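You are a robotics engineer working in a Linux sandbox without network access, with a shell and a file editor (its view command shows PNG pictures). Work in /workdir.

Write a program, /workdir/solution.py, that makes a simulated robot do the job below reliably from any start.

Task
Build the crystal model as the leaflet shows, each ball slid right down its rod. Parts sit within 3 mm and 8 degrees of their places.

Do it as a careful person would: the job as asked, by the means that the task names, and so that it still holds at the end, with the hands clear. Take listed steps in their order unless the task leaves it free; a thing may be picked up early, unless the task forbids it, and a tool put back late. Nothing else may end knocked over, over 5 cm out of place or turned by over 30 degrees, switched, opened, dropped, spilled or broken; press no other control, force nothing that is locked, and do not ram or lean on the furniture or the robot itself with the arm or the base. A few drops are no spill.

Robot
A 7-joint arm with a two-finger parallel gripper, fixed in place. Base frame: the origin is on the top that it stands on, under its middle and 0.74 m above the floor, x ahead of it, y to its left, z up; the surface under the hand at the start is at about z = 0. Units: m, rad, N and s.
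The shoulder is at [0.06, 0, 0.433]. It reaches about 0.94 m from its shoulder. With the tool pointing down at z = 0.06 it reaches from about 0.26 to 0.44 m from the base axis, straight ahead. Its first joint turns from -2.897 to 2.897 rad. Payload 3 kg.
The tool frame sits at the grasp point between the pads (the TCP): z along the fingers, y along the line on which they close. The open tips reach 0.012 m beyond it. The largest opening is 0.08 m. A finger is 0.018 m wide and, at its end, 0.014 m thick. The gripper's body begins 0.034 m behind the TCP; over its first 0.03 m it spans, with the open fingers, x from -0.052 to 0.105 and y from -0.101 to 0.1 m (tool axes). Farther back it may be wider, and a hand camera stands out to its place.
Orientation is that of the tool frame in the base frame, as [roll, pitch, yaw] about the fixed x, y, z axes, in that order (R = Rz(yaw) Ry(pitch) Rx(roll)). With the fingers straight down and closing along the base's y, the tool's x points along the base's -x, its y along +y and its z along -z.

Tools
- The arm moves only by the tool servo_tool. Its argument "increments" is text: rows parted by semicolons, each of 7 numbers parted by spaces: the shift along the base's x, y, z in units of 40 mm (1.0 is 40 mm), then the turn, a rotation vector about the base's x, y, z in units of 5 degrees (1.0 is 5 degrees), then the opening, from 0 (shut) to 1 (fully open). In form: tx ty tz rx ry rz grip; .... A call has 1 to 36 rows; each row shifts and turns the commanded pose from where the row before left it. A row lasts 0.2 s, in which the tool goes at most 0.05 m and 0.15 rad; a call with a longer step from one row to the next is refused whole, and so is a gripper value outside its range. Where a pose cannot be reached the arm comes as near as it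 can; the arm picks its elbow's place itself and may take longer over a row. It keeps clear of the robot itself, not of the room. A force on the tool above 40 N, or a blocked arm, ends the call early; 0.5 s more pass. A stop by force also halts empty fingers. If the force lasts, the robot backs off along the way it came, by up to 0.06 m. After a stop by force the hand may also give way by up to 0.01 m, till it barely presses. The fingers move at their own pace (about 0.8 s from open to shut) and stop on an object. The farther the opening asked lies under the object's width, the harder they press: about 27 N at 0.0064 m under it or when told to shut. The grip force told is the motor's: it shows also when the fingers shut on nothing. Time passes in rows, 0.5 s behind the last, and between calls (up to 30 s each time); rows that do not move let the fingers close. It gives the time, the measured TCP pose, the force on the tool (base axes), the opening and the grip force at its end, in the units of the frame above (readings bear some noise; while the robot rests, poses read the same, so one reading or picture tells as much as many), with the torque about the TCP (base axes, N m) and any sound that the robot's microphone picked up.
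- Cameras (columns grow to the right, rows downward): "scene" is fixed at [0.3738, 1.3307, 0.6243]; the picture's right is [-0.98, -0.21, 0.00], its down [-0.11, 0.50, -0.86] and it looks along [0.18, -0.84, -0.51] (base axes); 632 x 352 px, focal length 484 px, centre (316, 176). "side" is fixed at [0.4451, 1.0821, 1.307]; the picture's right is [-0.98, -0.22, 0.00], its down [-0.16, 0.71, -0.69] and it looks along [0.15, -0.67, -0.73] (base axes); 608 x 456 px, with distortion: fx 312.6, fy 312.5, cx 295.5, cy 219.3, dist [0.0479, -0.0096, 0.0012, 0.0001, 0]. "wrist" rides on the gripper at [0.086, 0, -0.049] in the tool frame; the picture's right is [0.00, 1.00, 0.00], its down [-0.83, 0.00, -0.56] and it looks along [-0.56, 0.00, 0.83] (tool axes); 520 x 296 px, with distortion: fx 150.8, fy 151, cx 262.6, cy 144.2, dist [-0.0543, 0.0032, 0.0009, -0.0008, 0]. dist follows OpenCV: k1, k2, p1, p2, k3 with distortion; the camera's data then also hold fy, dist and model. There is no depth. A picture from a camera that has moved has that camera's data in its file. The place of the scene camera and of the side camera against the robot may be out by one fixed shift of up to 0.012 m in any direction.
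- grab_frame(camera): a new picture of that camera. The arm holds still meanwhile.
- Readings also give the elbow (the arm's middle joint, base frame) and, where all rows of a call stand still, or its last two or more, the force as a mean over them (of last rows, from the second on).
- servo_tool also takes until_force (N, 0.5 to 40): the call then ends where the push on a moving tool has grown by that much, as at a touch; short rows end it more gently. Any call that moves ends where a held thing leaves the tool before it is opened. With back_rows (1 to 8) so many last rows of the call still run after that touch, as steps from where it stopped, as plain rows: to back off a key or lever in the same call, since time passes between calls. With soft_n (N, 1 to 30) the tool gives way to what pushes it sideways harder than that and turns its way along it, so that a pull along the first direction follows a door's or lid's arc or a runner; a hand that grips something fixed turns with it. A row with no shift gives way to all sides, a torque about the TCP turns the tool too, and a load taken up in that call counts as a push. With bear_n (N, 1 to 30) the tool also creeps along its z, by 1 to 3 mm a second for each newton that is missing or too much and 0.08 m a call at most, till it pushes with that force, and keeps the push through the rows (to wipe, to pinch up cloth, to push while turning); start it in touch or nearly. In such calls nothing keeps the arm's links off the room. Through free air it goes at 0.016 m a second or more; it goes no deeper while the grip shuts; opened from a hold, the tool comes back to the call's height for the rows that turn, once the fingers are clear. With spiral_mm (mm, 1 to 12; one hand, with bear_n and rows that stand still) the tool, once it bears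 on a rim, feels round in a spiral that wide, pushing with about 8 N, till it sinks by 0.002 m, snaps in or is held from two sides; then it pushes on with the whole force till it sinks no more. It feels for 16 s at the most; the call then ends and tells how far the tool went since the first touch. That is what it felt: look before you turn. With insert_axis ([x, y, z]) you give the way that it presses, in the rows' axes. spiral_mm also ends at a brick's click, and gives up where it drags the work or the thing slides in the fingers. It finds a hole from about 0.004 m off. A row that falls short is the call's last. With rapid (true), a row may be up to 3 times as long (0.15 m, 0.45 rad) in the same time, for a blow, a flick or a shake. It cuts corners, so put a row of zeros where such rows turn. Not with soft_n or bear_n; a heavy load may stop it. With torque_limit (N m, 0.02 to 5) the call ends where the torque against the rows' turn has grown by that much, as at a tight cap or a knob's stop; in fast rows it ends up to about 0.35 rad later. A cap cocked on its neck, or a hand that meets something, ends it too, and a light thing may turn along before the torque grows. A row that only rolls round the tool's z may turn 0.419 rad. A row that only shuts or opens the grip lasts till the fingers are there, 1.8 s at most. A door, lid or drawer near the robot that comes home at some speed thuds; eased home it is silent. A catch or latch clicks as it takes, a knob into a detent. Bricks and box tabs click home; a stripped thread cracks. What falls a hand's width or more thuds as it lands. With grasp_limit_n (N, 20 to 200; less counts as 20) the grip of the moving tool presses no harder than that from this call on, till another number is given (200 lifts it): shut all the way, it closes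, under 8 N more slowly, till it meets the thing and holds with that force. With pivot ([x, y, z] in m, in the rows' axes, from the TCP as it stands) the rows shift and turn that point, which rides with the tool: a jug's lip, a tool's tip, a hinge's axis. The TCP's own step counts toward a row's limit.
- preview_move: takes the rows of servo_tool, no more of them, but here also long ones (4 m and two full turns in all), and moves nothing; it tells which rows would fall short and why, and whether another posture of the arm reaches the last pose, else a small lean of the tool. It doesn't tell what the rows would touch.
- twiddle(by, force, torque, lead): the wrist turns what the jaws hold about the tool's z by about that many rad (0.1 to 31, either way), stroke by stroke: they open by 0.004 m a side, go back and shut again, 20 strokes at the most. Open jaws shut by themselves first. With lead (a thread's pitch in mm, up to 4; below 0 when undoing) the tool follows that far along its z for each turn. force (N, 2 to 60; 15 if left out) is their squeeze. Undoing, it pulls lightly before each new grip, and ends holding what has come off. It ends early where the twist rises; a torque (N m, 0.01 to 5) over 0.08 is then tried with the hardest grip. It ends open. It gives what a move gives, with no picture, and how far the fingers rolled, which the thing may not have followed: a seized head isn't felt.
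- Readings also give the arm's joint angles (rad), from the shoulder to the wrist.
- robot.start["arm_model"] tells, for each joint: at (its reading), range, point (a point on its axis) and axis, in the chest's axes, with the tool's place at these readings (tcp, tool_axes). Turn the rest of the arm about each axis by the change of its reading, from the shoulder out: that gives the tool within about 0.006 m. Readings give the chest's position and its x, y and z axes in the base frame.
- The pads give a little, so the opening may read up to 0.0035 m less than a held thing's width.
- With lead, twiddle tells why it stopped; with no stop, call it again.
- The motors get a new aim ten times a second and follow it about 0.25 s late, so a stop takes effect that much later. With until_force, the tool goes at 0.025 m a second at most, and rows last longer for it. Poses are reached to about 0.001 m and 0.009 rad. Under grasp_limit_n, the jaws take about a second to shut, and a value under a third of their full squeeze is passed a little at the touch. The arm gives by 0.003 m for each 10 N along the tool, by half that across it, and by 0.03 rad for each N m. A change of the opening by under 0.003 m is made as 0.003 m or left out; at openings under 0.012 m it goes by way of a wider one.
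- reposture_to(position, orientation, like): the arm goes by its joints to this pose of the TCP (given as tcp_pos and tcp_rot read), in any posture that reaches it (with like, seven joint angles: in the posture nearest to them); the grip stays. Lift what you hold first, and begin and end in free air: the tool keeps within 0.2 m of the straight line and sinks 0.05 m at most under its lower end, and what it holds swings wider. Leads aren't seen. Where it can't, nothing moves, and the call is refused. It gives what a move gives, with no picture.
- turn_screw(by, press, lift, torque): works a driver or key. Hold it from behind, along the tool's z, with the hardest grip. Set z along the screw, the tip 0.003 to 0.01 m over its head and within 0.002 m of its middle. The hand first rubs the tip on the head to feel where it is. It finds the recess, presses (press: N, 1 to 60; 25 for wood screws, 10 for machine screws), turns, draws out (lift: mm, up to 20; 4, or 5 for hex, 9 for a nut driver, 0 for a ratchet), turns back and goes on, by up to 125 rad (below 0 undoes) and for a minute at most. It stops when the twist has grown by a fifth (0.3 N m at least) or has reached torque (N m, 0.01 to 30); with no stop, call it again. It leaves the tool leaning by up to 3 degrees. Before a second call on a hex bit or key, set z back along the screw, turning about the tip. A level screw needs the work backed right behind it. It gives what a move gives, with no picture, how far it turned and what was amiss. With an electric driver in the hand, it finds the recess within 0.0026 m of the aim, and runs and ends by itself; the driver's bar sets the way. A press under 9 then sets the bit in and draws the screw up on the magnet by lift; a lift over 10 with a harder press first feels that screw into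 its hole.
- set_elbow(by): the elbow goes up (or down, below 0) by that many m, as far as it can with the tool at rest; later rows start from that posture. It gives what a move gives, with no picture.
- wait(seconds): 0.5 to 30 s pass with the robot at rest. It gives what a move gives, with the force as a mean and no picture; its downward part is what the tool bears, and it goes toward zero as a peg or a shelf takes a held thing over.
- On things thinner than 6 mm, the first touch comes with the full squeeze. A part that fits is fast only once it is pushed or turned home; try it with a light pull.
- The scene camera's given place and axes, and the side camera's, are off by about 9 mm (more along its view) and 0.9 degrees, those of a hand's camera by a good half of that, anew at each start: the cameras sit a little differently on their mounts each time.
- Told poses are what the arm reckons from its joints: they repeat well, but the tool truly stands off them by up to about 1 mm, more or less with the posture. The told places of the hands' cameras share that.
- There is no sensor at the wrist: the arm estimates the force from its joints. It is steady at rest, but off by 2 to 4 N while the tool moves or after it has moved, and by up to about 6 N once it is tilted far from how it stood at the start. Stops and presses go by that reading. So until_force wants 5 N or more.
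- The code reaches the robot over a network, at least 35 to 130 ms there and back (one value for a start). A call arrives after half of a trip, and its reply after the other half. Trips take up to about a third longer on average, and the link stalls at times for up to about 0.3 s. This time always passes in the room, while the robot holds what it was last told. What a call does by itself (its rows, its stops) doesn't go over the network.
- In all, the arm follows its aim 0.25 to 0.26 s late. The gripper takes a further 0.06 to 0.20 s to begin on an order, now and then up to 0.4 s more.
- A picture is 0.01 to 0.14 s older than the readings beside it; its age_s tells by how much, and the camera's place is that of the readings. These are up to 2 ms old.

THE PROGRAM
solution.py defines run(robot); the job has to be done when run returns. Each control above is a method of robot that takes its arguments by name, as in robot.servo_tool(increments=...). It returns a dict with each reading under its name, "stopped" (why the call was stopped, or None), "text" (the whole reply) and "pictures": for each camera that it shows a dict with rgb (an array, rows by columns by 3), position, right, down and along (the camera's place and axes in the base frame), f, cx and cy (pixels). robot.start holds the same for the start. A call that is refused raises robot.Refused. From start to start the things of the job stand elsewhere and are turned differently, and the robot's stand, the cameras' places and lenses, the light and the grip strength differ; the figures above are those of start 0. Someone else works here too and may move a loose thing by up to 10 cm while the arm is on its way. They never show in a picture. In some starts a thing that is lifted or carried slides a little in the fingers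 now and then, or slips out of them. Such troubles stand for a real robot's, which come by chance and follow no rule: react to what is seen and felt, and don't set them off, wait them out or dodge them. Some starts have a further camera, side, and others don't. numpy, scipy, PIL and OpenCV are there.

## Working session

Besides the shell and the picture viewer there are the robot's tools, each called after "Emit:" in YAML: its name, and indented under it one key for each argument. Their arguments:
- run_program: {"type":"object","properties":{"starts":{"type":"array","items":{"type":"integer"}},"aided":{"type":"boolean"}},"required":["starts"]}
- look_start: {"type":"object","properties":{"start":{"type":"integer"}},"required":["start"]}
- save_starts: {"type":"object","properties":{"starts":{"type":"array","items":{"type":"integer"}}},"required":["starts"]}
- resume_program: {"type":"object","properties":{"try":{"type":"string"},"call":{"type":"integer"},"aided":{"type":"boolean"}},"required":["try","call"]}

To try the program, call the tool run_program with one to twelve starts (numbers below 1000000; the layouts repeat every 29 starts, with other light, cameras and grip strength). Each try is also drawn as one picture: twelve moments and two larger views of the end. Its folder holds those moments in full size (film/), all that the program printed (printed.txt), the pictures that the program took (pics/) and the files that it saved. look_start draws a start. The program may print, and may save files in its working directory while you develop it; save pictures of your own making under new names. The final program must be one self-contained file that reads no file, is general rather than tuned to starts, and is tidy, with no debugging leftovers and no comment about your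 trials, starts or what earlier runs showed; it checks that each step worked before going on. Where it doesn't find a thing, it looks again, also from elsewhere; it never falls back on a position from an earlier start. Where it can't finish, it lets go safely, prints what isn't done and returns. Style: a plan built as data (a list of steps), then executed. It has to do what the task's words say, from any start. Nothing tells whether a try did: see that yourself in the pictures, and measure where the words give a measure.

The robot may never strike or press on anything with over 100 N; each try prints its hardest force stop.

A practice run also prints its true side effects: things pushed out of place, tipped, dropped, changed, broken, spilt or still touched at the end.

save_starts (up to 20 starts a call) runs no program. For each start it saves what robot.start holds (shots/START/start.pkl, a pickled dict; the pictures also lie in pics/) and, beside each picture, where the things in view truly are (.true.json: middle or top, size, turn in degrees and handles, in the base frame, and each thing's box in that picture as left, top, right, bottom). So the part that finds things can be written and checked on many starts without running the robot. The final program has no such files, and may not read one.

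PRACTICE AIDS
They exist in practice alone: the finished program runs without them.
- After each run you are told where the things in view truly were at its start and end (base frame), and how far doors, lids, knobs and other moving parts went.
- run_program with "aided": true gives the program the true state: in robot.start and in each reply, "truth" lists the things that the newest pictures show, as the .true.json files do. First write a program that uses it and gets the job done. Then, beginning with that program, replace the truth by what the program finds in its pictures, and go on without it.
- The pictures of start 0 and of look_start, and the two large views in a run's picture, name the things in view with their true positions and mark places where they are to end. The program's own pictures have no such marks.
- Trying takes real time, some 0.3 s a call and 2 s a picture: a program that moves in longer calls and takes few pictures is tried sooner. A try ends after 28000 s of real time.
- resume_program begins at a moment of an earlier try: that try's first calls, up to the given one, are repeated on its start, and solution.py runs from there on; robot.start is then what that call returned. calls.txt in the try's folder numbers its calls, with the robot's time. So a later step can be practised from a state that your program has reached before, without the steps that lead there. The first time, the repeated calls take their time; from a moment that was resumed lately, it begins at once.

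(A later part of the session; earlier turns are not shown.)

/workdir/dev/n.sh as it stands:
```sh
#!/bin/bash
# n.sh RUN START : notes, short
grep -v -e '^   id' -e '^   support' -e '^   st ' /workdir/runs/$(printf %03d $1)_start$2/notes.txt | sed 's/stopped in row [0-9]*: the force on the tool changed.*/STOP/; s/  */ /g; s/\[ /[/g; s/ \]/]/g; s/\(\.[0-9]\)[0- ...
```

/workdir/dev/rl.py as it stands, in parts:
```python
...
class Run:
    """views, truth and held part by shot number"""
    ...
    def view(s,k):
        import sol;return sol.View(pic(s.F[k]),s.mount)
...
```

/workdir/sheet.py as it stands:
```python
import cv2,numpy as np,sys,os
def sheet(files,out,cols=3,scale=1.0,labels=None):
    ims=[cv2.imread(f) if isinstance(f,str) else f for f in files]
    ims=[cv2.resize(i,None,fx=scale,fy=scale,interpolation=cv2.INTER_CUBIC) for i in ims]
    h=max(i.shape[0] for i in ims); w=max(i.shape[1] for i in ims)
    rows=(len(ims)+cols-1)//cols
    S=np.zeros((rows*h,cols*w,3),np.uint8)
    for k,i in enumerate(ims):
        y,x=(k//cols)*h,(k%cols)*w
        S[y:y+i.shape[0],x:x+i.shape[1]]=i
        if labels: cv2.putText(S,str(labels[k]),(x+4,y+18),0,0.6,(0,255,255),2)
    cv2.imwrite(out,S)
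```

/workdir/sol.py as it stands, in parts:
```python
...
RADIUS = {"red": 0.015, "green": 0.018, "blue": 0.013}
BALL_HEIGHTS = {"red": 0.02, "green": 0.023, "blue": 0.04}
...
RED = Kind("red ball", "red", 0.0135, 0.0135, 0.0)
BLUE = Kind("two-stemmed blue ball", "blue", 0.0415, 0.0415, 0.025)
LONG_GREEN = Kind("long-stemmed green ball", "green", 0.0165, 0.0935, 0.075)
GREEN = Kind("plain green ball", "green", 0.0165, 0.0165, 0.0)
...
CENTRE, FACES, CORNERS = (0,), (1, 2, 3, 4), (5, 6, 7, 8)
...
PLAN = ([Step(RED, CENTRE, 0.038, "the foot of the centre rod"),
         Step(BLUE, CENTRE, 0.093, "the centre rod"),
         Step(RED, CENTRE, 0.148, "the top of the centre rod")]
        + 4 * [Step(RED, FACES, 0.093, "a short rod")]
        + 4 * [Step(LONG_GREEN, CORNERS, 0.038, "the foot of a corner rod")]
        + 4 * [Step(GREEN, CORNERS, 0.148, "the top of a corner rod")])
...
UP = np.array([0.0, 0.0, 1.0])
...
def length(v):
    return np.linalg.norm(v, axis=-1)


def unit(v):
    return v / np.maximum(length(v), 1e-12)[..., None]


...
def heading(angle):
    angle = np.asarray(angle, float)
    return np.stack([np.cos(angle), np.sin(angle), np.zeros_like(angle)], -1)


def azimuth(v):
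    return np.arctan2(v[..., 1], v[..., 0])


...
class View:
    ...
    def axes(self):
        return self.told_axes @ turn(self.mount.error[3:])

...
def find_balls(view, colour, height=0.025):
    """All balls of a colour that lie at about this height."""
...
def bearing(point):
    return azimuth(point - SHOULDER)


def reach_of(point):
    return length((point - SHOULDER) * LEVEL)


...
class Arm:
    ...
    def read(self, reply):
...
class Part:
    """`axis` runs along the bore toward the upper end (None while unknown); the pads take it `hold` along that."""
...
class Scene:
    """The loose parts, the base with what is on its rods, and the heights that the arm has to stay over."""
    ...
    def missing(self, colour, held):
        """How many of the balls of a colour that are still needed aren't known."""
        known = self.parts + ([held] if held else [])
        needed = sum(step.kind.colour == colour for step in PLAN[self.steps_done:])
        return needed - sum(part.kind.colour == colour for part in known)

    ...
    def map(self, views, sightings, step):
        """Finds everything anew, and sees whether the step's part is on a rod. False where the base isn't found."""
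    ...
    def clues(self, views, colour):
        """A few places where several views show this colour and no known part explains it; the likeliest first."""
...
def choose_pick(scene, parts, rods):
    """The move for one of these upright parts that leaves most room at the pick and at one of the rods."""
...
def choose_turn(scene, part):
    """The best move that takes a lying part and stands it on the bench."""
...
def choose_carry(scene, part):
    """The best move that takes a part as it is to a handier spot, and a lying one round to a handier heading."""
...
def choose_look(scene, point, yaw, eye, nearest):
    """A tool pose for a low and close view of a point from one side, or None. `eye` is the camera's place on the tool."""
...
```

```bash
cd /workdir && cat dev/t_id2.py; cat > dev/t_plan.py <<'EOF'
import sys,time;sys.path.insert(0,'/workdir/dev')
from rl import *
import os;os.chdir('/tmp/sm')
import sol
from sol import *
np.set_printoptions(precision=3,suppress=True,linewidth=200)
def scene_of(n,s,shots):
    r=Run(n,s);views=[r.view(k) for k in shots]
    si=[x for v in views for e in BALL_HEIGHTS.items() for x in find_balls(v,*e)]
    sc=Scene();assert sc.map(views,si,PLAN[0]);return r,sc,views
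if __name__=='__main__':
  for s in (13,23,24):
    r,sc,views=scene_of(10,s,range(2,10) if s!=13 else range(3,11))
    print(s,[(p.kind.name[0],p.upright) for p in sc.parts])
    for c in RADIUS:
        t=time.time();print(c,sc.missing(c,None),sc.clues(views,c),round(time.time()-t,2))
    for kind,rods in ((RED,CENTRE),(BLUE,CENTRE),(RED,FACES),(LONG_GREEN,CORNERS),(GREEN,CORNERS)):
        t=time.time();m=choose_pick(sc,[p for p in sc.parts if p.kind is kind and p.upright],rods);print(kind.name,m.room,round(time.time()-t,2))
        t=time.time();c=choose_carry(sc,m.part);print('   carry',c.room,c.spot,round(time.time()-t,2))
    for p in sc.parts:
        if not p.upright:
            t=time.time();m=choose_turn(sc,p) if p.axis is not None else None;print('turn',p.kind.name,p.centre,p.axis,m and (m.room,m.spot),round(time.time()-t,2))
            t=time.time();m=choose_carry(sc,p);print('carry',m.room,m.spot,round(time.time()-t,2))
            for yaw in np.radians([-240,-180,-120,-60,0])+bearing(p.centre):
                po=choose_look(sc,p.centre,yaw,r.mount.place,0.14)
                print('   look',po and (po[0],length(po[0]+po[1]@r.mount.place-p.centre).round(3)))
    # made-up lying stems
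    rng=np.random.default_rng(0)
    for kind in (BLUE,LONG_GREEN):
        for k in range(6):
            spots=sc.chart.points[(sc.room>0.05)&(reach_of(sc.chart.points)>0.55)&(reach_of(sc.chart.points)<0.84)]
            c=spots[rng.integers(len(spots))]+kind.radius*UP;a=heading(rng.uniform(0,6.28));a=unit(a-0.14*UP)
            p=Part(kind,c,a if kind is LONG_GREEN else -a)
            t=time.time();m=choose_turn(sc,p);t1=time.time()-t;t=time.time();m2=choose_carry(sc,p)
            print(kind.name[:4],'r',reach_of(c).round(2),'lie',np.degrees((azimuth(a)-bearing(c)+np.pi)%(2*np.pi)-np.pi).round(),'turn',round(m.room,2),m.part and (round(m.part.hold,3),np.degrees(np.arcsin([m.axes[2,0],m.turned[2,0]])).round()),round(t1,1),'carry',round(m2.room,2),m2.part.hold,round(time.time()-t,1))
EOF
python dev/t_plan.py
```

```text
import sys;sys.path.insert(0,'/workdir/dev')
from rl import *
import sol,time
from sol import *
out=[];sol.note=lambda *a:out.append(a)
np.set_printoptions(precision=3,suppress=True,linewidth=200)
def truth(r,ks):
    T={}
    for k in ks:
        for t in r.R[k][1]:
            if t['name'] in r.K: T[(t['name'],)+tuple(t['centre'])]=t
    return list(T.values())
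def nearest(T,c,colour):
    T=[t for t in T if colour in t['name']]
    return min(T,key=lambda t:min(length(t['centre']-c),abs(length(t['centre']-c)-.0385)+.002 if 'long' in t['name'] else 9))
if __name__=='__main__':
  for n,s,k0 in [(10,5,2),(10,13,2),(10,13,25),(10,0,2),(10,1,2),(10,3,2),(10,23,2),(10,23,12),(10,24,2)]:
    r=Run(n,s);ks=range(k0,k0+8);V=[r.view(k) for k in ks];T=truth(r,ks);out.clear();t0=time.time()
    S=[g for v in V for c,h in (("red", 0.02), ("green", 0.023), ("blue", 0.04)) for g in find_balls(v,c,h)]
    sc=Scene();sc.map(V,S,PLAN[-1]);R={}
    for p in sc.parts:
        t=nearest(T,p.centre,p.kind.colour)
        if t['name']!=p.kind.name or p.upright!=(t['tilt'] in (0,180)): print('  BAD',t['name'],t['tilt'],p.kind.name,p.axis)
        elif not p.upright: print('  lying',t['name'],t['tilt'],t['yaw'],p.axis is not None and (np.degrees(np.arccos(p.axis[2])).round(),np.degrees(np.arctan2(p.axis[1],p.axis[0])).round()))
    for o in out:
        key=o[0].strip()
        if key in ('ss','st','id'):
            t=nearest(T,o[2],o[1]);R.setdefault((key,t['name'][:3],t['tilt']%180),[]).append({'ss':o[3],'st':o[-2],'id':o[-3]}[key])
    print(s,len(sc.parts),'%.0fs'%(time.time()-t0),' '.join('%s/%s/%d %.3f..%.3f'%(*k,min(v),max(v)) for k,v in sorted(R.items())))
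13 [('l', np.True_), ('t', np.True_), ('l', np.True_), ('l', np.True_), ('l', np.True_), ('r', np.True_), ('r', np.True_), ('r', np.True_), ('p', np.True_), ('r', np.True_), ('r', np.True_), ('p', np.True_), ('p', np.False_), ('p', np.True_), ('r', np.True_)]
red 0 [array([0.2  , 0.471, 0.037]), array([0.323, 0.706, 0.048]), array([0.313, 0.762, 0.048])] 0.12
green 0 [array([0.187, 0.483, 0.024]), array([0.223, 0.458, 0.025]), array([0.675, 0.418, 0.048])] 0.13
blue 0 [array([0.717, 0.076, 0.022]), array([0.725, 0.091, 0.044]), array([0.714, 0.057, 0.048])] 0.12
red ball 1.0092867431915593 0.6
   carry 0.9757514705172224 [0.202 0.626 0.   ] 2.46
two-stemmed blue ball 3.2217640215147503 0.21
   carry 1.0322897209334136 [0.202 0.658 0.   ] 2.08
red ball 1.113194018229842 0.92
   carry 1.0187696871740428 [0.234 0.594 0.   ] 2.32
long-stemmed green ball 3.4416914783418178 0.88
   carry 1.0340925764744853 [0.202 0.658 0.   ] 2.14
plain green ball 0.31526190787553804 0.85
   carry 0.3260976093162258 [0.202 0.658 0.   ] 2.73
turn plain green ball [0.83  0.252 0.016] [-0.595  0.8    0.079] (-inf, None) 0.03
carry -0.8018483132196759 [0.202 0.594 0.   ] 2.96
   look (array([0.774, 0.302, 0.146]), np.float64(0.24))
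   look (array([0.759, 0.229, 0.146]), np.float64(0.24))
   look (array([0.808, 0.145, 0.183]), np.float64(0.29))
   look None
   look (array([0.856, 0.26 , 0.164]), np.float64(0.24))
two- r 0.83 lie 50.0 turn -inf None 0.0 carry -3.29 0.0 3.3
two- r 0.58 lie -17.0 turn -inf None 0.0 carry 1.02 0.0 3.3
two- r 0.66 lie -151.0 turn -inf None 0.0 carry 1.02 0.0 3.2
two- r 0.57 lie -120.0 turn -inf None 0.0 carry 1.0 0.0 3.5
two- r 0.6 lie -164.0 turn 0.26 (np.float64(0.03), array([ 24., -58.])) 0.3 carry 1.02 0.0 3.5
two- r 0.82 lie 142.0 turn -inf None 0.0 carry -1.66 0.0 3.4
long r 0.57 lie -101.0 turn -inf None 0.0 carry 0.84 0.0 3.3
long r 0.64 lie -17.0 turn -inf None 0.0 carry 1.02 0.0 3.0
long r 0.64 lie -61.0 turn -inf None 0.0 carry 1.02 0.0 2.9
long r 0.8 lie -142.0 turn -inf None 0.0 carry -0.42 0.0 3.1
long r 0.8 lie -95.0 turn -inf None 0.0 carry -1.41 0.0 3.2
long r 0.59 lie 116.0 turn -inf None 0.0 carry 1.02 0.0 3.4
23 [('t', np.True_), ('l', np.True_), ('l', np.True_), ('l', np.True_), ('l', np.True_), ('r', np.True_), ('r', np.True_), ('r', np.True_), ('r', np.True_), ('p', np.True_), ('p', np.True_), ('r', False), ('p', np.True_), ('p', np.True_), ('r', np.True_)]
red 0 [array([0.644, 0.494, 0.038]), array([0.705, 0.417, 0.048]), array([0.75 , 0.44 , 0.048])] 0.15
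green 0 [array([0.478, 0.301, 0.028]), array([ 0.682, -0.118,  0.048]), array([ 0.694, -0.062,  0.048])] 0.15
blue 0 [array([ 0.564, -0.307,  0.023]), array([ 0.579, -0.301,  0.041]), array([ 0.572, -0.299,  0.048])] 0.13
red ball 0.8694607197880512 0.74
   carry 0.6891425273879493 [0.594 0.363 0.   ] 1.95
two-stemmed blue ball 3.1373472444742374 0.28
   carry 1.0376589883631768 [0.562 0.491 0.   ] 1.66
red ball 1.0689077671617269 1.24
   carry 0.8692848717255203 [0.594 0.363 0.   ] 1.89
long-stemmed green ball 3.0663721017516465 1.18
   carry 1.0392584943942103 [0.562 0.491 0.   ] 2.67
plain green ball 1.194371270160882 1.03
   carry 1.010835701440688 [0.53  0.491 0.   ] 2.72
turn red ball [0.643 0.514 0.013] None None 0.0
carry 0.6849592734220288 [0.562 0.459 0.   ] 1.65
   look (array([0.573, 0.54 , 0.143]), np.float64(0.24))
   look (array([0.629, 0.503, 0.067]), np.float64(0.14))
   look (array([0.646, 0.497, 0.067]), np.float64(0.14))
   look (array([0.672, 0.503, 0.121]), np.float64(0.2))
   look (array([0.636, 0.506, 0.069]), np.float64(0.14))
two- r 0.83 lie 108.0 turn -inf None 0.0 carry -0.84 0.0 3.2
two- r 0.78 lie -2.0 turn -inf None 0.0 carry 0.34 0.029500000000000002 3.1
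two- r 0.67 lie -117.0 turn -inf None 0.0 carry 1.02 0.0 2.0
two- r 0.63 lie -85.0 turn -inf None 0.0 carry 0.17 0.0 2.0
two- r 0.68 lie -132.0 turn 0.67 (np.float64(0.03), array([ 24., -58.])) 0.1 carry 0.84 0.029500000000000002 1.7
two- r 0.75 lie -172.0 turn -inf None 0.0 carry 0.61 0.0 2.7
long r 0.74 lie -80.0 turn -inf None 0.0 carry 0.5 0.0 2.6
long r 0.83 lie 6.0 turn -inf None 0.0 carry -0.4 0.0 2.6
long r 0.64 lie -20.0 turn -inf None 0.0 carry 1.01 0.0 2.0
long r 0.81 lie -93.0 turn -inf None 0.0 carry 0.17 0.0 2.6
long r 0.84 lie -66.0 turn -inf None 0.0 carry -1.98 0.0 2.5
long r 0.68 lie 150.0 turn -inf None 0.0 carry 1.02 0.0 1.9
24 [('l', np.True_), ('l', np.True_), ('t', np.True_), ('l', np.True_), ('l', np.True_), ('r', np.True_), ('r', np.True_), ('r', np.True_), ('p', np.True_), ('r', np.True_), ('p', np.True_), ('p', np.True_), ('p', np.True_), ('r', np.True_), ('r', False)]
red 0 [array([0.654, 0.498, 0.036]), array([0.706, 0.365, 0.048]), array([0.747, 0.417, 0.047])] 0.13
green 0 [array([0.495, 0.283, 0.024]), array([0.506, 0.326, 0.025]), array([ 0.689, -0.25 ,  0.048])] 0.14
blue 0 [array([ 0.585, -0.358,  0.025]), array([ 0.601, -0.352,  0.046]), array([ 0.541, -0.359,  0.033])] 0.12
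red ball 1.1200786064994976 0.66
   carry 1.0076869183037611 [0.617 0.346 0.   ] 1.35
two-stemmed blue ball 3.2541619677358633 0.24
   carry 1.0393446670020379 [0.617 0.442 0.   ] 1.18
red ball 1.059880457445979 1.11
   carry 1.0076869183037611 [0.617 0.346 0.   ] 1.34
long-stemmed green ball 3.263260639633275 1.08
   carry 1.0408765233634496 [0.617 0.442 0.   ] 2.54
plain green ball 0.8486852943897248 1.1
   carry 0.7963578234819336 [0.617 0.314 0.   ] 2.69
turn red ball [0.651 0.52  0.013] None None 0.0
carry -0.45113838817433444 [0.617 0.442 0.   ] 1.68
   look (array([0.579, 0.544, 0.196]), np.float64(0.29))
   look (array([0.596, 0.471, 0.143]), np.float64(0.24))
   look (array([0.655, 0.504, 0.066]), np.float64(0.14))
   look (array([0.675, 0.513, 0.16 ]), np.float64(0.24))
   look (array([0.67 , 0.537, 0.16 ]), np.float64(0.24))
two- r 0.82 lie 96.0 turn -inf None 0.0 carry -1.11 0.0 1.6
two- r 0.82 lie 28.0 turn -inf None 0.0 carry -0.59 0.0 3.2
two- r 0.6 lie -99.0 turn -inf None 0.0 carry -0.37 0.0 1.6
two- r 0.68 lie -74.0 turn 0.54 (np.float64(0.03), array([ 44., -54.])) 0.2 carry 0.55 0.029500000000000002 2.1
two- r 0.61 lie -120.0 turn -inf None 0.0 carry -0.83 0.0 1.6
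two- r 0.8 lie -164.0 turn -inf None 0.0 carry -0.51 0.0 2.6
long r 0.79 lie -69.0 turn -inf None 0.0 carry -1.46 0.0 1.7
long r 0.83 lie -3.0 turn -inf None 0.0 carry -2.0 0.0 1.7
long r 0.6 lie -12.0 turn -inf None 0.0 carry -0.42 0.0 1.9
long r 0.82 lie -103.0 turn -inf None 0.0 carry -2.6 0.0 1.8
long r 0.82 lie -48.0 turn -inf None 0.0 carry -1.4 0.0 2.5
long r 0.65 lie 160.0 turn -inf None 0.0 carry -0.79 0.0 1.9
```

Emit:
run_program:
  starts: [0,13,24,23,3,4]
  aided: true

```text
start 0: the program ran to its end; ended at 2640 s after 1674 calls; force stops 0; side effects: none; picture: runs/011_start0/film.png
truly, at the start (base frame, m): crystal model base middle [0.557, 0.416, 0.088], turned 162.0 degrees; long-stemmed green ball middle [0.795, 0.175, 0.063], turned 129.0 degrees; plain green ball middle [0.846, 0.216, 0.025], turned 129.0 degrees; long-stemmed green ball middle [0.758, 0.22, 0.063], turned 129.0 degrees; plain green ball middle [0.81, 0.262, 0.025], turned 129.0 degrees; long-stemmed green ball middle [0.722, 0.266, 0.063], turned 129.0 degrees; plain green ball middle [0.774, 0.307, 0.025], turned 129.0 degrees; long-stemmed green ball middle [0.686, 0.311, 0.063], turned 129.0 degrees; plain green ball middle [0.738, 0.352, 0.025], turned 129.0 degrees; red ball middle [0.457, 0.547, 0.021], turned 135.0 degrees; red ball middle [0.375, 0.629, 0.021], turned 135.0 degrees; red ball middle [0.259, 0.7, 0.013], turned 29.0 degrees; red ball middle [0.504, 0.593, 0.021], turned 135.0 degrees; red ball middle [0.463, 0.634, 0.021], turned 135.0 degrees; red ball middle [0.422, 0.675, 0.021], turned 135.0 degrees; two-stemmed blue ball middle [0.416, 0.588, 0.05], turned 135.0 degrees
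truly, at the end (base frame, m): crystal model base middle [0.557, 0.416, 0.088], turned 162.0 degrees; long-stemmed green ball middle [0.795, 0.175, 0.063], turned 129.0 degrees; plain green ball middle [0.846, 0.216, 0.025], turned 129.0 degrees; long-stemmed green ball middle [0.758, 0.22, 0.063], turned 129.0 degrees; plain green ball middle [0.81, 0.262, 0.025], turned 129.0 degrees; long-stemmed green ball middle [0.722, 0.266, 0.063], turned 129.0 degrees; plain green ball middle [0.774, 0.307, 0.025], turned 129.0 degrees; long-stemmed green ball middle [0.686, 0.311, 0.063], turned 129.0 degrees; plain green ball middle [0.738, 0.352, 0.025], turned 129.0 degrees; red ball middle [0.574, 0.468, 0.093], turned 76.0 degrees; red ball middle [0.505, 0.433, 0.093], turned 167.0 degrees; red ball middle [0.609, 0.398, 0.093], turned -7.0 degrees; red ball middle [0.557, 0.417, 0.147], turned 180.0 degrees; red ball middle [0.557, 0.417, 0.038], turned 125.0 degrees; red ball middle [-0.107, 0.919, -0.531], turned 45.0 degrees; two-stemmed blue ball middle [0.557, 0.416, 0.093], turned 175.0 degrees
Looking again: the two-stemmed blue ball isn't seen in the hand.
Looking again: the two-stemmed blue ball isn't seen in the hand.
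Looking again: the red ball has slipped out.
Looking again: no red ball is in sight.
Looking again: no red ball is in sight.
Looking again: no red ball is in sight.
Looking again: no red ball is in sight.
Looking again: no red ball is in sight.
Looking again: no red ball is in sight.
Looking again: no red ball is in sight.
Looking again: no red ball is in sight.
Stopped: the red ball couldn't be put on a short rod. Not done: 1 x red ball on a short rod; 4 x long-stemmed green ball on the foot of a corner rod; 4 x plain green ball on the top of a corner rod

start 13: the program ran to its end; ended at 1230 s after 758 calls; force stops 0; side effects: none; picture: runs/011_start13/film.png
truly, at the start (base frame, m): crystal model base middle [0.47, 0.484, 0.088], turned -49.0 degrees; long-stemmed green ball middle [0.74, 0.264, 0.063], turned 135.0 degrees; plain green ball middle [0.829, 0.252, 0.017], turned -169.0 degrees; long-stemmed green ball middle [0.699, 0.305, 0.063], turned 135.0 degrees; plain green ball middle [0.746, 0.351, 0.025], turned 135.0 degrees; long-stemmed green ball middle [0.658, 0.346, 0.063], turned 135.0 degrees; plain green ball middle [0.705, 0.392, 0.025], turned 135.0 degrees; long-stemmed green ball middle [0.617, 0.387, 0.063], turned 135.0 degrees; plain green ball middle [0.664, 0.433, 0.025], turned 135.0 degrees; red ball middle [0.388, 0.59, 0.021], turned 173.0 degrees; red ball middle [0.323, 0.708, 0.021], turned -178.0 degrees; red ball middle [0.183, 0.761, 0.013], turned -159.0 degrees; red ball middle [0.46, 0.72, 0.013], turned 42.0 degrees; red ball middle [0.392, 0.705, 0.021], turned 135.0 degrees; red ball middle [0.309, 0.769, 0.021], turned 75.0 degrees; two-stemmed blue ball middle [0.358, 0.668, 0.05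], turned -131.0 degrees
truly, at the end (base frame, m): crystal model base middle [0.47, 0.484, 0.088], turned -49.0 degrees; long-stemmed green ball middle [0.464, 0.407, 0.076], turned 144.0 degrees; plain green ball middle [0.464, 0.407, 0.148], turned -165.0 degrees; long-stemmed green ball middle [0.547, 0.479, 0.076], turned 39.0 degrees; plain green ball middle [0.474, 0.562, 0.148], turned 42.0 degrees; long-stemmed green ball middle [0.392, 0.489, 0.076], turned -141.0 degrees; plain green ball middle [0.392, 0.489, 0.148], turned 31.0 degrees; long-stemmed green ball middle [0.474, 0.562, 0.076], turned 123.0 degrees; plain green ball middle [0.547, 0.479, 0.148], turned -153.0 degrees; red ball middle [0.433, 0.525, 0.093], turned 38.0 degrees; red ball middle [0.51, 0.52, 0.093], turned 91.0 degrees; red ball middle [0.505, 0.442, 0.093], turned -143.0 degrees; red ball middle [0.428, 0.447, 0.093], turned -160.0 degrees; red ball middle [0.469, 0.484, 0.147], turned 119.0 degrees; red ball middle [0.469, 0.483, 0.038], turned -7.0 degrees; two-stemmed blue ball middle [0.47, 0.483, 0.093], turned 43.0 degrees
Looking again: the two-stemmed blue ball isn't seen in the hand.
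Looking again: the two-stemmed blue ball isn't seen in the hand.
Looking again: the red ball has slipped out.
Looking again: the long-stemmed green ball has slipped out.
The model is built.

start 24: the program ran to its end; ended at 1216 s after 741 calls; force stops 2, the hardest at 53 N; side effects: none; picture: runs/011_start24/film.png
truly, at the start (base frame, m): crystal model base middle [0.705, 0.091, 0.088], turned -86.0 degrees; long-stemmed green ball middle [0.699, -0.264, 0.063], turned 90.0 degrees; plain green ball middle [0.765, -0.264, 0.025], turned 90.0 degrees; long-stemmed green ball middle [0.699, -0.206, 0.063], turned 90.0 degrees; plain green ball middle [0.765, -0.206, 0.025], turned 90.0 degrees; long-stemmed green ball middle [0.7, -0.148, 0.063], turned 90.0 degrees; plain green ball middle [0.766, -0.148, 0.025], turned 90.0 degrees; long-stemmed green ball middle [0.7, -0.09, 0.063], turned 90.0 degrees; plain green ball middle [0.768, -0.07, 0.025], turned -148.0 degrees; red ball middle [0.713, 0.26, 0.021], turned 92.0 degrees; red ball middle [0.71, 0.376, 0.021], turned 92.0 degrees; red ball middle [0.652, 0.519, 0.014], turned -102.0 degrees; red ball middle [0.779, 0.261, 0.021], turned 92.0 degrees; red ball middle [0.778, 0.319, 0.021], turned 92.0 degrees; red ball middle [0.752, 0.434, 0.021], turned -173.0 degrees; two-stemmed blue ball middle [0.712, 0.318, 0.05], turned 92.0 degrees
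truly, at the end (base frame, m): crystal model base middle [0.705, 0.091, 0.088], turned -86.0 degrees; long-stemmed green ball middle [0.699, -0.264, 0.063], turned 90.0 degrees; plain green ball middle [0.765, -0.264, 0.025], turned 90.0 degrees; long-stemmed green ball middle [0.699, -0.206, 0.063], turned 90.0 degrees; plain green ball middle [0.765, -0.206, 0.025], turned 90.0 degrees; long-stemmed green ball middle [0.7, -0.148, 0.063], turned 90.0 degrees; plain green ball middle [0.766, -0.148, 0.025], turned 90.0 degrees; long-stemmed green ball middle [0.7, -0.09, 0.063], turned 90.0 degrees; plain green ball middle [0.768, -0.07, 0.025], turned -148.0 degrees; red ball middle [0.759, 0.095, 0.093], turned -158.0 degrees; red ball middle [0.701, 0.146, 0.093], turned -51.0 degrees; red ball middle [0.652, 0.519, 0.014], turned -102.0 degrees; red ball middle [0.705, 0.09, 0.038], turned 166.0 degrees; red ball middle [0.705, 0.092, 0.147], turned 69.0 degrees; red ball middle [0.651, 0.087, 0.093], turned 137.0 degrees; two-stemmed blue ball middle [0.705, 0.09, 0.093], turned 96.0 degrees
Looking again: the red ball has slipped out.
Looking again: the way down was blocked.
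Looking again: the hand has no room to take the part.
Looking again: the hand has no room to take the part.
Looking again: the hand has no room to take the part.
Looking again: the hand has no room to take the part.
Looking again: the way down was blocked.
Looking again: the way down was blocked.
Looking again: the way down was blocked.
Stopped: the red ball couldn't be put on a short rod. Not done: 1 x red ball on a short rod; 4 x long-stemmed green ball on the foot of a corner rod; 4 x plain green ball on the top of a corner rod

start 23: the program ran to its end; ended at 878 s after 579 calls; force stops 0; side effects: none; picture: runs/011_start23/film.png
truly, at the start (base frame, m): crystal model base middle [0.633, 0.168, 0.088], turned -167.0 degrees; long-stemmed green ball middle [0.722, -0.231, 0.055], turned -141.0 degrees; plain green ball middle [0.761, -0.186, 0.025], turned 89.0 degrees; long-stemmed green ball middle [0.696, -0.128, 0.063], turned 89.0 degrees; plain green ball middle [0.762, -0.128, 0.025], turned 89.0 degrees; long-stemmed green ball middle [0.697, -0.07, 0.063], turned 89.0 degrees; plain green ball middle [0.763, -0.07, 0.025], turned 89.0 degrees; long-stemmed green ball middle [0.697, -0.012, 0.063], turned 89.0 degrees; plain green ball middle [0.76, 0.012, 0.025], turned 38.0 degrees; red ball middle [0.71, 0.313, 0.021], turned 90.0 degrees; red ball middle [0.71, 0.429, 0.021], turned 90.0 degrees; red ball middle [0.643, 0.515, 0.014], turned -46.0 degrees; red ball middle [0.776, 0.313, 0.021], turned 90.0 degrees; red ball middle [0.776, 0.371, 0.021], turned 90.0 degrees; red ball middle [0.756, 0.454, 0.021], turned -170.0 degrees; two-stemmed blue ball middle [0.71, 0.371, 0.05], turned 90.0 degrees
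truly, at the end (base frame, m): crystal model base middle [0.633, 0.168, 0.088], turned -167.0 degrees; long-stemmed green ball middle [0.567, 0.208, 0.076], turned 111.0 degrees; plain green ball middle [0.674, 0.234, 0.148], turned -84.0 degrees; long-stemmed green ball middle [0.593, 0.102, 0.076], turned 94.0 degrees; plain green ball middle [0.567, 0.209, 0.148], turned -5.0 degrees; long-stemmed green ball middle [0.699, 0.127, 0.076], turned 13.0 degrees; plain green ball middle [0.699, 0.127, 0.148], turned -179.0 degrees; long-stemmed green ball middle [0.674, 0.234, 0.076], turned 104.0 degrees; plain green ball middle [0.592, 0.101, 0.148], turned 47.0 degrees; red ball middle [0.687, 0.181, 0.093], turned -154.0 degrees; red ball middle [0.633, 0.168, 0.147], turned -180.0 degrees; red ball middle [0.646, 0.115, 0.093], turned -67.0 degrees; red ball middle [0.633, 0.168, 0.038], turned 158.0 degrees; red ball middle [0.579, 0.156, 0.093], turned 28.0 degrees; red ball middle [0.62, 0.222, 0.093], turned -17.0 degrees; two-stemmed blue ball middle [0.633, 0.167, 0.093], turned 157.0 degrees
Looking again: the way across was blocked.
Looking again: the red ball has slipped out.
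Looking again: the red ball has slipped out.
The model is built.

start 3: the program ran to its end; ended at 815 s after 524 calls; force stops 0; side effects: none; picture: runs/011_start3/film.png
truly, at the start (base frame, m): crystal model base middle [0.504, 0.504, 0.088], turned -163.0 degrees; long-stemmed green ball middle [0.754, 0.234, 0.063], turned -29.0 degrees; plain green ball middle [0.792, 0.292, 0.025], turned 131.0 degrees; long-stemmed green ball middle [0.704, 0.293, 0.063], turned 131.0 degrees; plain green ball middle [0.754, 0.336, 0.025], turned 131.0 degrees; long-stemmed green ball middle [0.666, 0.337, 0.063], turned 131.0 degrees; plain green ball middle [0.716, 0.38, 0.025], turned 131.0 degrees; long-stemmed green ball middle [0.628, 0.381, 0.063], turned 131.0 degrees; plain green ball middle [0.678, 0.424, 0.025], turned 131.0 degrees; red ball middle [0.387, 0.617, 0.021], turned 135.0 degrees; red ball middle [0.304, 0.699, 0.021], turned 135.0 degrees; red ball middle [0.218, 0.666, 0.013], turned -32.0 degrees; red ball middle [0.433, 0.664, 0.021], turned 135.0 degrees; red ball middle [0.392, 0.705, 0.021], turned 135.0 degrees; red ball middle [0.351, 0.746, 0.021], turned 135.0 degrees; two-stemmed blue ball middle [0.346, 0.658, 0.05], turned 135.0 degrees
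truly, at the end (base frame, m): crystal model base middle [0.504, 0.504, 0.088], turned -163.0 degrees; long-stemmed green ball middle [0.754, 0.234, 0.063], turned -29.0 degrees; plain green ball middle [0.792, 0.292, 0.025], turned 131.0 degrees; long-stemmed green ball middle [0.704, 0.293, 0.063], turned 131.0 degrees; plain green ball middle [0.754, 0.336, 0.025], turned 131.0 degrees; long-stemmed green ball middle [0.666, 0.337, 0.063], turned 131.0 degrees; plain green ball middle [0.716, 0.38, 0.025], turned 131.0 degrees; long-stemmed green ball middle [0.628, 0.381, 0.063], turned 131.0 degrees; plain green ball middle [0.678, 0.424, 0.025], turned 131.0 degrees; red ball middle [0.488, 0.556, 0.093], turned 112.0 degrees; red ball middle [0.52, 0.451, 0.093], turned -69.0 degrees; red ball middle [0.556, 0.52, 0.093], turned 19.0 degrees; red ball middle [0.504, 0.504, 0.038], turned 134.0 degrees; red ball middle [0.562, 0.633, 0.014], turned -18.0 degrees; red ball middle [0.504, 0.504, 0.147], turned 71.0 degrees; two-stemmed blue ball middle [0.504, 0.503, 0.093], turned 151.0 degrees
Looking again: the red ball has slipped out.
Looking again: the hand has no room to take the part.
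Looking again: the hand has no room to take the part.
Looking again: the hand has no room to take the part.
Looking again: the hand has no room to take the part.
Looking again: the hand has no room to take the part.
Looking again: the hand has no room to take the part.
Looking again: the hand has no room to take the part.
Looking again: the hand has no room to take the part.
Stopped: the red ball couldn't be put on a short rod. Not done: 1 x red ball on a short rod; 4 x long-stemmed green ball on the foot of a corner rod; 4 x plain green ball on the top of a corner rod

start 4: the program ran to its end; ended at 807 s after 513 calls; force stops 0; side effects: none; picture: runs/011_start4/film.png
truly, at the start (base frame, m): crystal model base middle [0.704, 0.074, 0.088], turned 93.0 degrees; long-stemmed green ball middle [0.71, -0.299, 0.063], turned 87.0 degrees; plain green ball middle [0.771, -0.329, 0.025], turned 73.0 degrees; long-stemmed green ball middle [0.713, -0.241, 0.063], turned 87.0 degrees; plain green ball middle [0.779, -0.244, 0.025], turned 87.0 degrees; long-stemmed green ball middle [0.715, -0.183, 0.063], turned 87.0 degrees; plain green ball middle [0.781, -0.186, 0.025], turned 87.0 degrees; long-stemmed green ball middle [0.735, -0.113, 0.063], turned 85.0 degrees; plain green ball middle [0.784, -0.128, 0.025], turned 87.0 degrees; red ball middle [0.71, 0.213, 0.021], turned 90.0 degrees; red ball middle [0.723, 0.315, 0.021], turned 81.0 degrees; red ball middle [0.695, 0.45, 0.013], turned -141.0 degrees; red ball middle [0.776, 0.213, 0.021], turned 90.0 degrees; red ball middle [0.776, 0.271, 0.021], turned 90.0 degrees; red ball middle [0.776, 0.329, 0.021], turned 90.0 degrees; two-stemmed blue ball middle [0.71, 0.271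, 0.05], turned 90.0 degrees
truly, at the end (base frame, m): crystal model base middle [0.704, 0.074, 0.088], turned 93.0 degrees; long-stemmed green ball middle [0.71, -0.299, 0.063], turned 87.0 degrees; plain green ball middle [0.771, -0.329, 0.025], turned 73.0 degrees; long-stemmed green ball middle [0.713, -0.241, 0.063], turned 87.0 degrees; plain green ball middle [0.779, -0.244, 0.025], turned 87.0 degrees; long-stemmed green ball middle [0.715, -0.183, 0.063], turned 87.0 degrees; plain green ball middle [0.781, -0.186, 0.025], turned 87.0 degrees; long-stemmed green ball middle [0.735, -0.113, 0.063], turned 85.0 degrees; plain green ball middle [0.784, -0.128, 0.025], turned 87.0 degrees; red ball middle [0.759, 0.077, 0.093], turned -139.0 degrees; red ball middle [0.707, 0.019, 0.093], turned 109.0 degrees; red ball middle [0.527, 0.192, 0.014], turned -54.0 degrees; red ball middle [0.649, 0.071, 0.093], turned 168.0 degrees; red ball middle [0.704, 0.074, 0.038], turned 121.0 degrees; red ball middle [0.704, 0.074, 0.147], turned 165.0 degrees; two-stemmed blue ball middle [0.704, 0.074, 0.093], turned 62.0 degrees
Looking again: the hand has no clear way to the rod.
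Looking again: the red ball has slipped out.
Looking again: the hand has no room to take the part.
Looking again: the hand has no room to take the part.
Looking again: the hand has no room to take the part.
Looking again: the hand has no room to take the part.
Looking again: the hand has no room to take the part.
Looking again: the hand has no room to take the part.
Stopped: the red ball couldn't be put on a short rod. Not done: 1 x red ball on a short rod; 4 x long-stemmed green ball on the foot of a corner rod; 4 x plain green ball on the top of a corner rod
```

```bash
cd /workdir && for s in 0 13 24 23 3 4; do echo "== $s"; grep -e DROP -e TROUBLE -e RETRY -e '^shift' -e REFUSED -e SOUND runs/011_start$s/notes.txt | cut -c1-230 | awk '!s[substr($0,1,45)]++ || /DROP/' ; done
```

```text
== 0
TROUBLE the two-stemmed blue ball isn't seen in the hand None 0.027 115.600 # 22
DROP red ball the way up [0.422  0.6747 0.2539] 3.600
TROUBLE the red ball has slipped out stopped in row 7: the held thing left the tool; the commanded pose is now the measured one 0.000 285.700 # 51
TROUBLE no red ball is in sight None 0.040 559.600 # 98
TROUBLE no red ball is in sight None 0.040 911.400 # 152
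TROUBLE no red ball is in sight None 0.040 1153.800 # 191
TROUBLE no red ball is in sight None 0.040 1613.900 # 260
TROUBLE no red ball is in sight None 0.040 1929.500 # 309
TROUBLE no red ball is in sight None 0.040 2160.200 # 348
TROUBLE no red ball is in sight None 0.040 2398.200 # 387
TROUBLE no red ball is in sight None 0.040 2637.900 # 426
== 13
TROUBLE the two-stemmed blue ball isn't seen in the hand None 0.028 109.700 # 21
shift red ball [0.459  0.7204 0.0138] [0. 0. 1.] 0.000 0.712 [0.2652 0.5624 0.    ] [30. 30.]
DROP red ball the way up [0.264  0.5623 0.2529] 3.600
TROUBLE the red ball has slipped out stopped in row 8: the held thing left the tool; the commanded pose is now the measured one 0.000 514.200 # 85
shift red ball [0.3572 0.7076 0.0228] [0.5289 0.6902 0.4939] 0.000 0.518 [0.2332 0.5944 0.    ] [ 4. 49.]
DROP long-stemmed green ball the way across [0.5884 0.3765 0.3376] 5.100
TROUBLE the long-stemmed green ball has slipped out the held thing left the tool; the commanded pose is now the measured one 0.000 820.800 # 133
shift plain green ball [0.8292 0.2523 0.0168] [-0.6153  0.7742  0.1485] 0.000 0.548 [0.5532 0.3064 0.    ] [40. 40.]
shift plain green ball [0.5527 0.3062 0.017 ] [0.9855 0.058  0.1594] 0.000 0.749 [0.2652 0.5304 0.    ] [ 49. -26.]
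== 24
shift red ball [0.7522 0.434  0.0206] [0. 0. 1.] 0.000 0.595 [0.5857 0.2817 0.    ] [20. 20.]
DROP red ball the way across [0.6237 0.3062 0.2457] 7.700
TROUBLE the red ball has slipped out the held thing left the tool; the commanded pose is now the measured one 0.000 228.900 # 43
shift red ball [0.7535 0.3551 0.0228] [0.2864 0.9383 0.1937] 0.000 0.999 [0.5857 0.2497 0.    ] [10. 10.]
shift red ball [0.585  0.2485 0.0144] [-0.6236 -0.7591  0.1867] 0.000 1.007 [0.6177 0.3457 0.    ] [5. 5.]
shift red ball [0.6176 0.3456 0.0146] [ 0.5143 -0.8478  0.1291] 0.000 0.690 [0.5857 0.2497 0.    ] [-21.  49.]
TROUBLE the way down was blocked stopped in row 6: the force on the tool passed its limit at 53 N (the readings are from after the stop); the commanded pose is now the measured one 0.040 620.000 # 93
TROUBLE the hand has no room to take the part None 0.040 698.000 # 106
shift red ball [0.6524 0.5193 0.0148] [-0.7871  0.6151  0.0463] 0.000 0.907 [0.6177 0.2817 0.    ] [35. 35.]
shift red ball [0.6523 0.5192 0.015 ] None 0.000 -0.049 [0.5857 0.3137 0.    ] [35. 35.]
shift red ball [0.6522 0.5191 0.0149] None 0.000 -0.349 [0.5857 0.2817 0.    ] [35. 35.]
== 23
   REFUSED [0.6467 0.1125 0.2526]
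TROUBLE the way across was blocked None 0.028 232.500 # 41
DROP red ball the way across [0.7343 0.1916 0.2828] 19.800
TROUBLE the red ball has slipped out the held thing left the tool; the commanded pose is now the measured one 0.000 248.900 # 45
shift red ball [0.6849 0.319  0.0226] [-0.6081 -0.1031  0.7871] 0.000 0.634 [0.5943 0.3319 0.    ] [14. 49.]
shift red ball [0.6429 0.5153 0.0141] [-0.6236 -0.7591  0.1867] 0.000 0.719 [0.5943 0.4599 0.    ] [-21.  49.]
DROP red ball the way across [0.6165 0.4109 0.2541] 5.300
== 3
DROP red ball the way across [0.4603 0.6114 0.2544] 4.800
TROUBLE the red ball has slipped out the held thing left the tool; the commanded pose is now the measured one 0.000 109.300 # 24
TROUBLE the hand has no room to take the part None 0.040 287.500 # 60
== 4
TROUBLE the hand has no clear way to the rod None 0.040 263.100 # 50
DROP red ball the way across [0.6883 0.2088 0.2519] 6.600
TROUBLE the red ball has slipped out the held thing left the tool; the commanded pose is now the measured one 0.000 319.900 # 60
TROUBLE the hand has no room to take the part None 0.040 393.200 # 73
```

```bash
cd /workdir && dev/n.sh 11 0 | grep -v -e '^ ss' -e '^ base' | head -130 | cut -c1-200
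```

```text
work 1.197 [1.0432199072822832, 0.33006427006550276]
work 0.687 [1.049044190449193, 0.39376431549772895]
survey [-0.0 0.0 0.0 -0.0 -0.0 -0.0] [0.0 -0.0 -0.] lllltrrrprrprpp 2 # 10
pick red ball [0.4 0.6 0.0] r 0.753 room 1.162 tilt 5.000 t 35.800
 low [-1.1 -0.8 -0.0] 1.000 # 12
 true err [0.6 -0.1 0.4] tilt 0
 at [-0.3 0.2 0.5] 
 got 0.029 [1.6 -1.5 -0.8]
 rod 0 3.177
 mouth 0.805 [-0.1 0.]
 held [1.0 0.2 3.6] moved [0.8 0.0 -0.8] lean [-0.1 0.] true err [0.9 -1.2 0.6] tilt 0 # 13
 mouth 0.795 [0.3 0.3]
 held [1.2 0.347 3.5] moved [0.2 0.0 -0.1] lean [-0.2 0.] true err [1.8 -1.2 1.1] tilt 0 # 14
 over [0.2 0.2 3.0]
 in [-0.4 0.1 -12.5] [1.9 -1.6 -2.1] 
 mouth 0.813 [0.3 -0.1]
 held [1.191 0.3 3.5] moved [-0.059 -0.0 -0.029] lean [-0.1 0.] true err [1.2 -1. 1.1] tilt 0 # 15
 seat None (array([-2.4, 0.0, -6.1]), 0.5, 0.984375) true err [1.8 -1.1 0.2] tilt 0 # 16
pick two-stemmed blue ball [0.4 0.588 0.0] r 0.688 room 3.104 tilt 15.000 t 68.000
 low [0.2 -0.4 0.1] 0.750 # 18
 true err [2.1 -0.4 -0.7] tilt 0
 at [0.3 0.4 0.6] 
 got 0.012 [2.4 0.3 -0.5]
 rod 0 2.493
 mouth 0.442 [0.5 -0.]
 held [-5.9 0.1 25.9] moved [0.724 0.7 -1.7] lean [0. -0.2] true err [1.5 -0.3 0.5] tilt 0 # 19
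 mouth 0.474 [0.7 -0.]
 put [0.3 0.5 0.0] [-0.0 -0.0 1.] true err [0.8 -0.2 -25.2] tilt 0 [0.8 0. -1.] # 22
TROUBLE the two-stemmed blue ball isn't seen in the hand None 0.027 115.600 # 22
survey [-0.0 0.0 0.0 -0.0 -0.0 -0.0] [0.0 -0.0 -0.0] ltlllrrrpprppr 2 # 30
pick two-stemmed blue ball [0.368 0.5 0.0] r 0.598 room 3.037 tilt 15.000 t 144.700
 low [0.214 -0.4 -0.4] 0.770 # 32
 true err [1.1 -0.2 -0.3] tilt 0
 at [-0.3 0.1 0.3] 
 got 0.013 [1.6 -0.3 -0.1]
 rod 0 2.463
 mouth 0.420 [1.3 0.]
 mouth 0.469 [0.5 0.]
 put [0.2 0.5 0.0] [-0.0 0.0 1.] true err [0.5 0.7 -23.6] tilt 0 [3.1 -1.8 -0.1] # 35
TROUBLE the two-stemmed blue ball isn't seen in the hand None 0.028 195.300 # 35
survey [-0.0 0.0 0.0 -0.0 -0.0 -0.0] [0.0 -0.0 -0.0] ltlllrrrpprprp 2 # 43
pick two-stemmed blue ball [0.2 0.5 0.0] r 0.613 room 3.006 tilt 15.000 t 227.100
 low [0.6 -0.3 0.2] 0.770 # 45
 true err [1.4 0.4 -0.4] tilt 0
 at [0.1 0.4 0.2] 
 got 0.012 [1. -0.3 0.3]
 rod 0 2.482
 mouth 0.465 [0.7 0.]
 held [-8.7 0.29 38.1] moved [-2.4 0.7 10.7] lean [-0. -0.] true err [0.6 -0.8 0.3] tilt 0 # 46
 mouth 0.475 [0.7 0.]
 held [-8.6 0.2 37.9] moved [0.1 0.009 -0.1] lean [-0. -0.] true err [1.5 -0.8 0.] tilt 0 # 47
 over [0.6 0.0 3.1]
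 in [0.1 0.3 -26.4] [1.2 -1.2 -0.5] 
 mouth 0.479 [0.3 -0.]
 held [-8.7 0.3 37.9] moved [-0.0 0.0 0.0] lean [-0. -0.] true err [1.4 -0.6 0.5] tilt 0 # 48
 seat None (array([-0.5, -0.59 , -2.9]), 0.6, 0.625) true err [0.4 0.3 0.4] tilt 0 # 49
pick red ball [0.4 0.6 0.0] r 0.767 room 1.150 tilt 15.000 t 269.000
 low [-0.8 -0.5 -0.5] 1.000 # 51
 true err [0.9 0.3 0.5] tilt 0
 at [0.0 -0.0 0.5] 
 got 0.028 [2. -0.7 -1.7]
 rod 0 2.101
DROP red ball the way up [0.422 0.6 0.2] 3.600
TROUBLE the red ball has slipped out stopped in row 7: the held thing left the tool; the commanded pose is now the measured one 0.000 285.700 # 51
 clue red [0.274 0.6 0.0] 0.786
 clue red [0.2 0.3 0.0] 0.717
 clue red [0.3 0.6 0.0] 0.571
 inspect red ball [0.2 0.7 0.0] [0. 0. 1.] true err [1.1 0.5 0.7] tilt 0 # 64
 inspect red ball [0.3 0.6 0.0] [0. 0. 1.] true err [0.9 0.1 0.6] tilt 0 # 74
survey [-0.0 0.0 0.0 -0.0 -0.0 -0.0] [0.0 -0.0 -0.0] llllrprprppr 2 # 74
pick red ball [0.5 0.5 0.0] r 0.743 room 1.142 tilt 15.000 t 435.900
 low [-0.8 -0.247 -0.0] 1.000 # 76
 true err [1. 0.5 0.7] tilt 0
 at [-0.2 -0.0 0.5] 
 got 0.028 [2.5 -2. -0.9]
 rod 0 2.078
 mouth 0.949 [-0.1 0.9]
 held [0.6 0.24 4.0] moved [0.6 0.454 -0.485] lean [0.1 -0.1] true err [0.8 -0.7 1.2] tilt 0 # 77
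 mouth 0.958 [-0.4 0.6]
 held [0.7 0.2 4.0] moved [0.098 0.0 -0.0] lean [0.1 -0.1] true err [1.4 -0.9 1.] tilt 0 # 78
 over [0.2 0.5 2.7]
 in [0.4 0.2 -12.3] [1.8 -0.7 -0.1] 
 mouth 0.934 [0.1 0.2]
 held [0.8 0.3 3.8] moved [0.1 0.1 -0.1] lean [0.1 -0.1] true err [0.6 -0.9 1.2] tilt 0 # 79
 seat None (array([-1.2, 0.0, -1.0]), 0.7, 0.859375) true err [1.5 -0.9 1.] tilt 0 # 80
pick red ball [0.3 0.6 0.0] r 0.704 room 0.877 tilt 5.000 t 464.800
 low [-1.4 -0.8 -0.3] 1.000 # 82
 true err [0.5 -0.6 0.4] tilt 0
 at [-0.1 0.1 0.9] 
 got 0.028 [1.6 -0.8 -1.2]
 rod 2 0.896
 mouth 0.856 [-0.3 0.7]
 held [1.1 0.3 4.2] moved [1.077 0.1 -0.7] lean [0.1 0.1] true err [1.5 -0.7 0.5] tilt 0 # 83
 mouth 0.844 [-0.3 0.8]
 held [1.2 0.3 4.1] moved [0.058 -0.0 -0.0] lean [0.1 0.1] true err [1.8 -0.9 1.] tilt 0 # 84
 over [0.3 -0.0 3.5]
 in [0.1 -0.0 -11.7] [3. 0.2 0.6] 
 mouth 0.827 [-0.2 0.3]
 held [1.1 0.3 4.233] moved [-0.0 0.0 0.0] lean [0.1 0.1] true err [1.5 -1. 0.6] tilt 0 # 85
 seat None (array([-0.1, -0.4, -0.0]), 0.4, 0.953125) true err [1.6 0.4 -0.] tilt 0 # 86
pick red ball [0.4 0.5 0.0] r 0.677 room 0.876 tilt 5.000 t 493.400
 low [-1.3 -0.9 -0.5] 1.000 # 88
 true err [0.9 0.1 0.4] tilt 0
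 at [0.2 0.1 0.7] 
 got 0.028 [2.1 0.6 -1.3]
 rod 1 0.901
 mouth 0.798 [0.2 0.1]
 held [0.7 0.1 4.1] moved [0.9 -0.0 -0.6] lean [0. -0.] true err [0.4 -0.7 1.1] tilt 0 # 89
 mouth 0.776 [-0. 0.1]
 held [0.8 0.146 4.1] moved [0.1 -0.0 -0.0] lean [0. -0.] true err [1.1 -0.1 0.9] tilt 0 # 90
 over [0.3 -0.417 2.3]
 in [0.0 -0.217 -13.0] [3.3 -0.3 1.6] 
 mouth 0.748 [0.3 0.]
 held [0.8 0.1 4.078] moved [0.0 -0.0 -0.0] lean [0. -0.] true err [0.7 -0.2 0.6] tilt 0 # 91
 seat None (array([-0.6, 0.3, -0.5]), 0.5, 0.96875) true err [1.6 -0. 0.] tilt 0 # 92
pick red ball [0.2 0.7 0.0] r 0.729 room 0.535 tilt 15.000 t 520.800
 low [0.6 -0.599 -0.5] 1.000 # 94
 true err [1.8 0.1 0.3] tilt 0
 at [-0.0 0.1 1.9] 
 got 0.028 [3.8 -0.9 -0.5]
 rod 4 0.549
 mouth 0.961 [-0.2 -1.1]
 held [0.1 0.2 5.0] moved [0.7 0.3 -0.7] lean [0.3 0.3] true err [1.2 -0.9 0.4] tilt 0 # 95
 mouth 0.951 [-0.8 -0.6]
 held [0.102 0.2 5.132] moved [-0.0 -0.0 0.0] lean [-0.2 -0.2] true err [1.2 -0.2 0.7] tilt 0 # 96
 over [0.3 0.24 3.3]
 in [0.3 -0.16 -12.2] [2. 0.1 0.5] 
 mouth 0.944 [-0.5 -0.3]
 held [0.1 0.2 5.0] moved [0.0 -0.033 -0.0] lean [-0.2 -0.2] true err [1.6 -0.2 0.3] tilt 0 # 97
 seat None (array([-0.0, -0.6, -0.1]), 0.6, 0.921875) true err [1.5 0.6 0.2] tilt 0 # 98
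```

```bash
cd /workdir && python - <<'EOF'
import glob,re,numpy as np
for d in sorted(glob.glob('runs/0{08,10,11}*'.replace('{08,10,11}','[01][018]'))):
    try: L=open(d+'/notes.txt').read().split('\n')
    except: continue
    kind=None;n=0;out=[]
    for l in L:
        m=re.match(r'(pick|shift) (\S+)',l)
        if m: kind=m.group(2)[:4]
        if l.strip().startswith('got'): n+=1
        m=re.search(r'moved \[([^\]]*)\]',l)
        if m:
            v=np.array(m.group(1).split(),float)
            if np.linalg.norm(v)>2.4: out.append(f'{n}:{kind}{v.round(1)}')
        if l.startswith('DROP') or (l.startswith('TROUBLE') and 'slip' in l and '011' not in d): out.append(f'{n}:{kind}-DROP')
    print(d[5:],n,'picks',' '.join(out))
EOF
```

```text
008_start2 16 picks 
010_start0 11 picks 
010_start1 15 picks 1:red[2.6 1.6 0.1] 4:red[ 2.2  1.4 -0.4] 7:red[ 2.4  1.3 -0.6] 13:plai[ 2.7  1.7 -0.8] 15:plai[ 2.6  1.5 -0.3]
010_start13 2 picks 2:two--DROP
010_start23 17 picks 15:plai[-1.4 -0.6  3.7]
010_start24 2 picks 2:two--DROP 2:two--DROP 2:two--DROP
010_start3 8 picks 
010_start5 1 picks 
011_start0 9 picks 4:two-[-2.4  0.7 10.7] 5:red-DROP
011_start13 23 picks 10:red-DROP 16:long-DROP
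011_start23 19 picks 6:red-DROP 10:red-DROP
011_start24 10 picks 5:red[ 2.2  0.2 -1.5] 6:red-DROP
011_start3 7 picks 3:red-DROP
011_start4 8 picks 8:red-DROP
```

```bash
cd /workdir && python dev/rl.py 11:0 /tmp/a.png 3 190,60,340,220 3 19 20 21 33 34 47; python dev/rl.py 11:13 /tmp/b.png 3 190,60,340,220 3 18 19 20; tail -5 runs/011_start0/calls.txt; sed -n 175,200p runs/011_start0/calls.txt | cut -c1-200
```

```text
1670 2634.6 s reposture_to
1671 2635.7 s wait
1672 2637.9 s servo_tool
1673 2638.0 s grab_frame
1674 2639.7 s servo_tool
175 273.5 s grab_frame
176 277.7 s servo_tool
177 277.7 s grab_frame
178 278.8 s servo_tool
179 280.9 s servo_tool
180 282.1 s servo_tool
181 283.5 s servo_tool
182 285.7 s servo_tool
183 289.0 s reposture_to
184 290.1 s wait
185 290.1 s grab_frame
186 291.9 s reposture_to
187 293.0 s wait
188 293.1 s grab_frame
189 296.3 s reposture_to
190 297.4 s wait
191 297.5 s grab_frame
192 300.7 s reposture_to
193 301.8 s wait
194 301.8 s grab_frame
195 304.1 s reposture_to
196 305.2 s wait
197 305.3 s grab_frame
198 308.5 s reposture_to
199 309.6 s wait
200 309.7 s grab_frame
```

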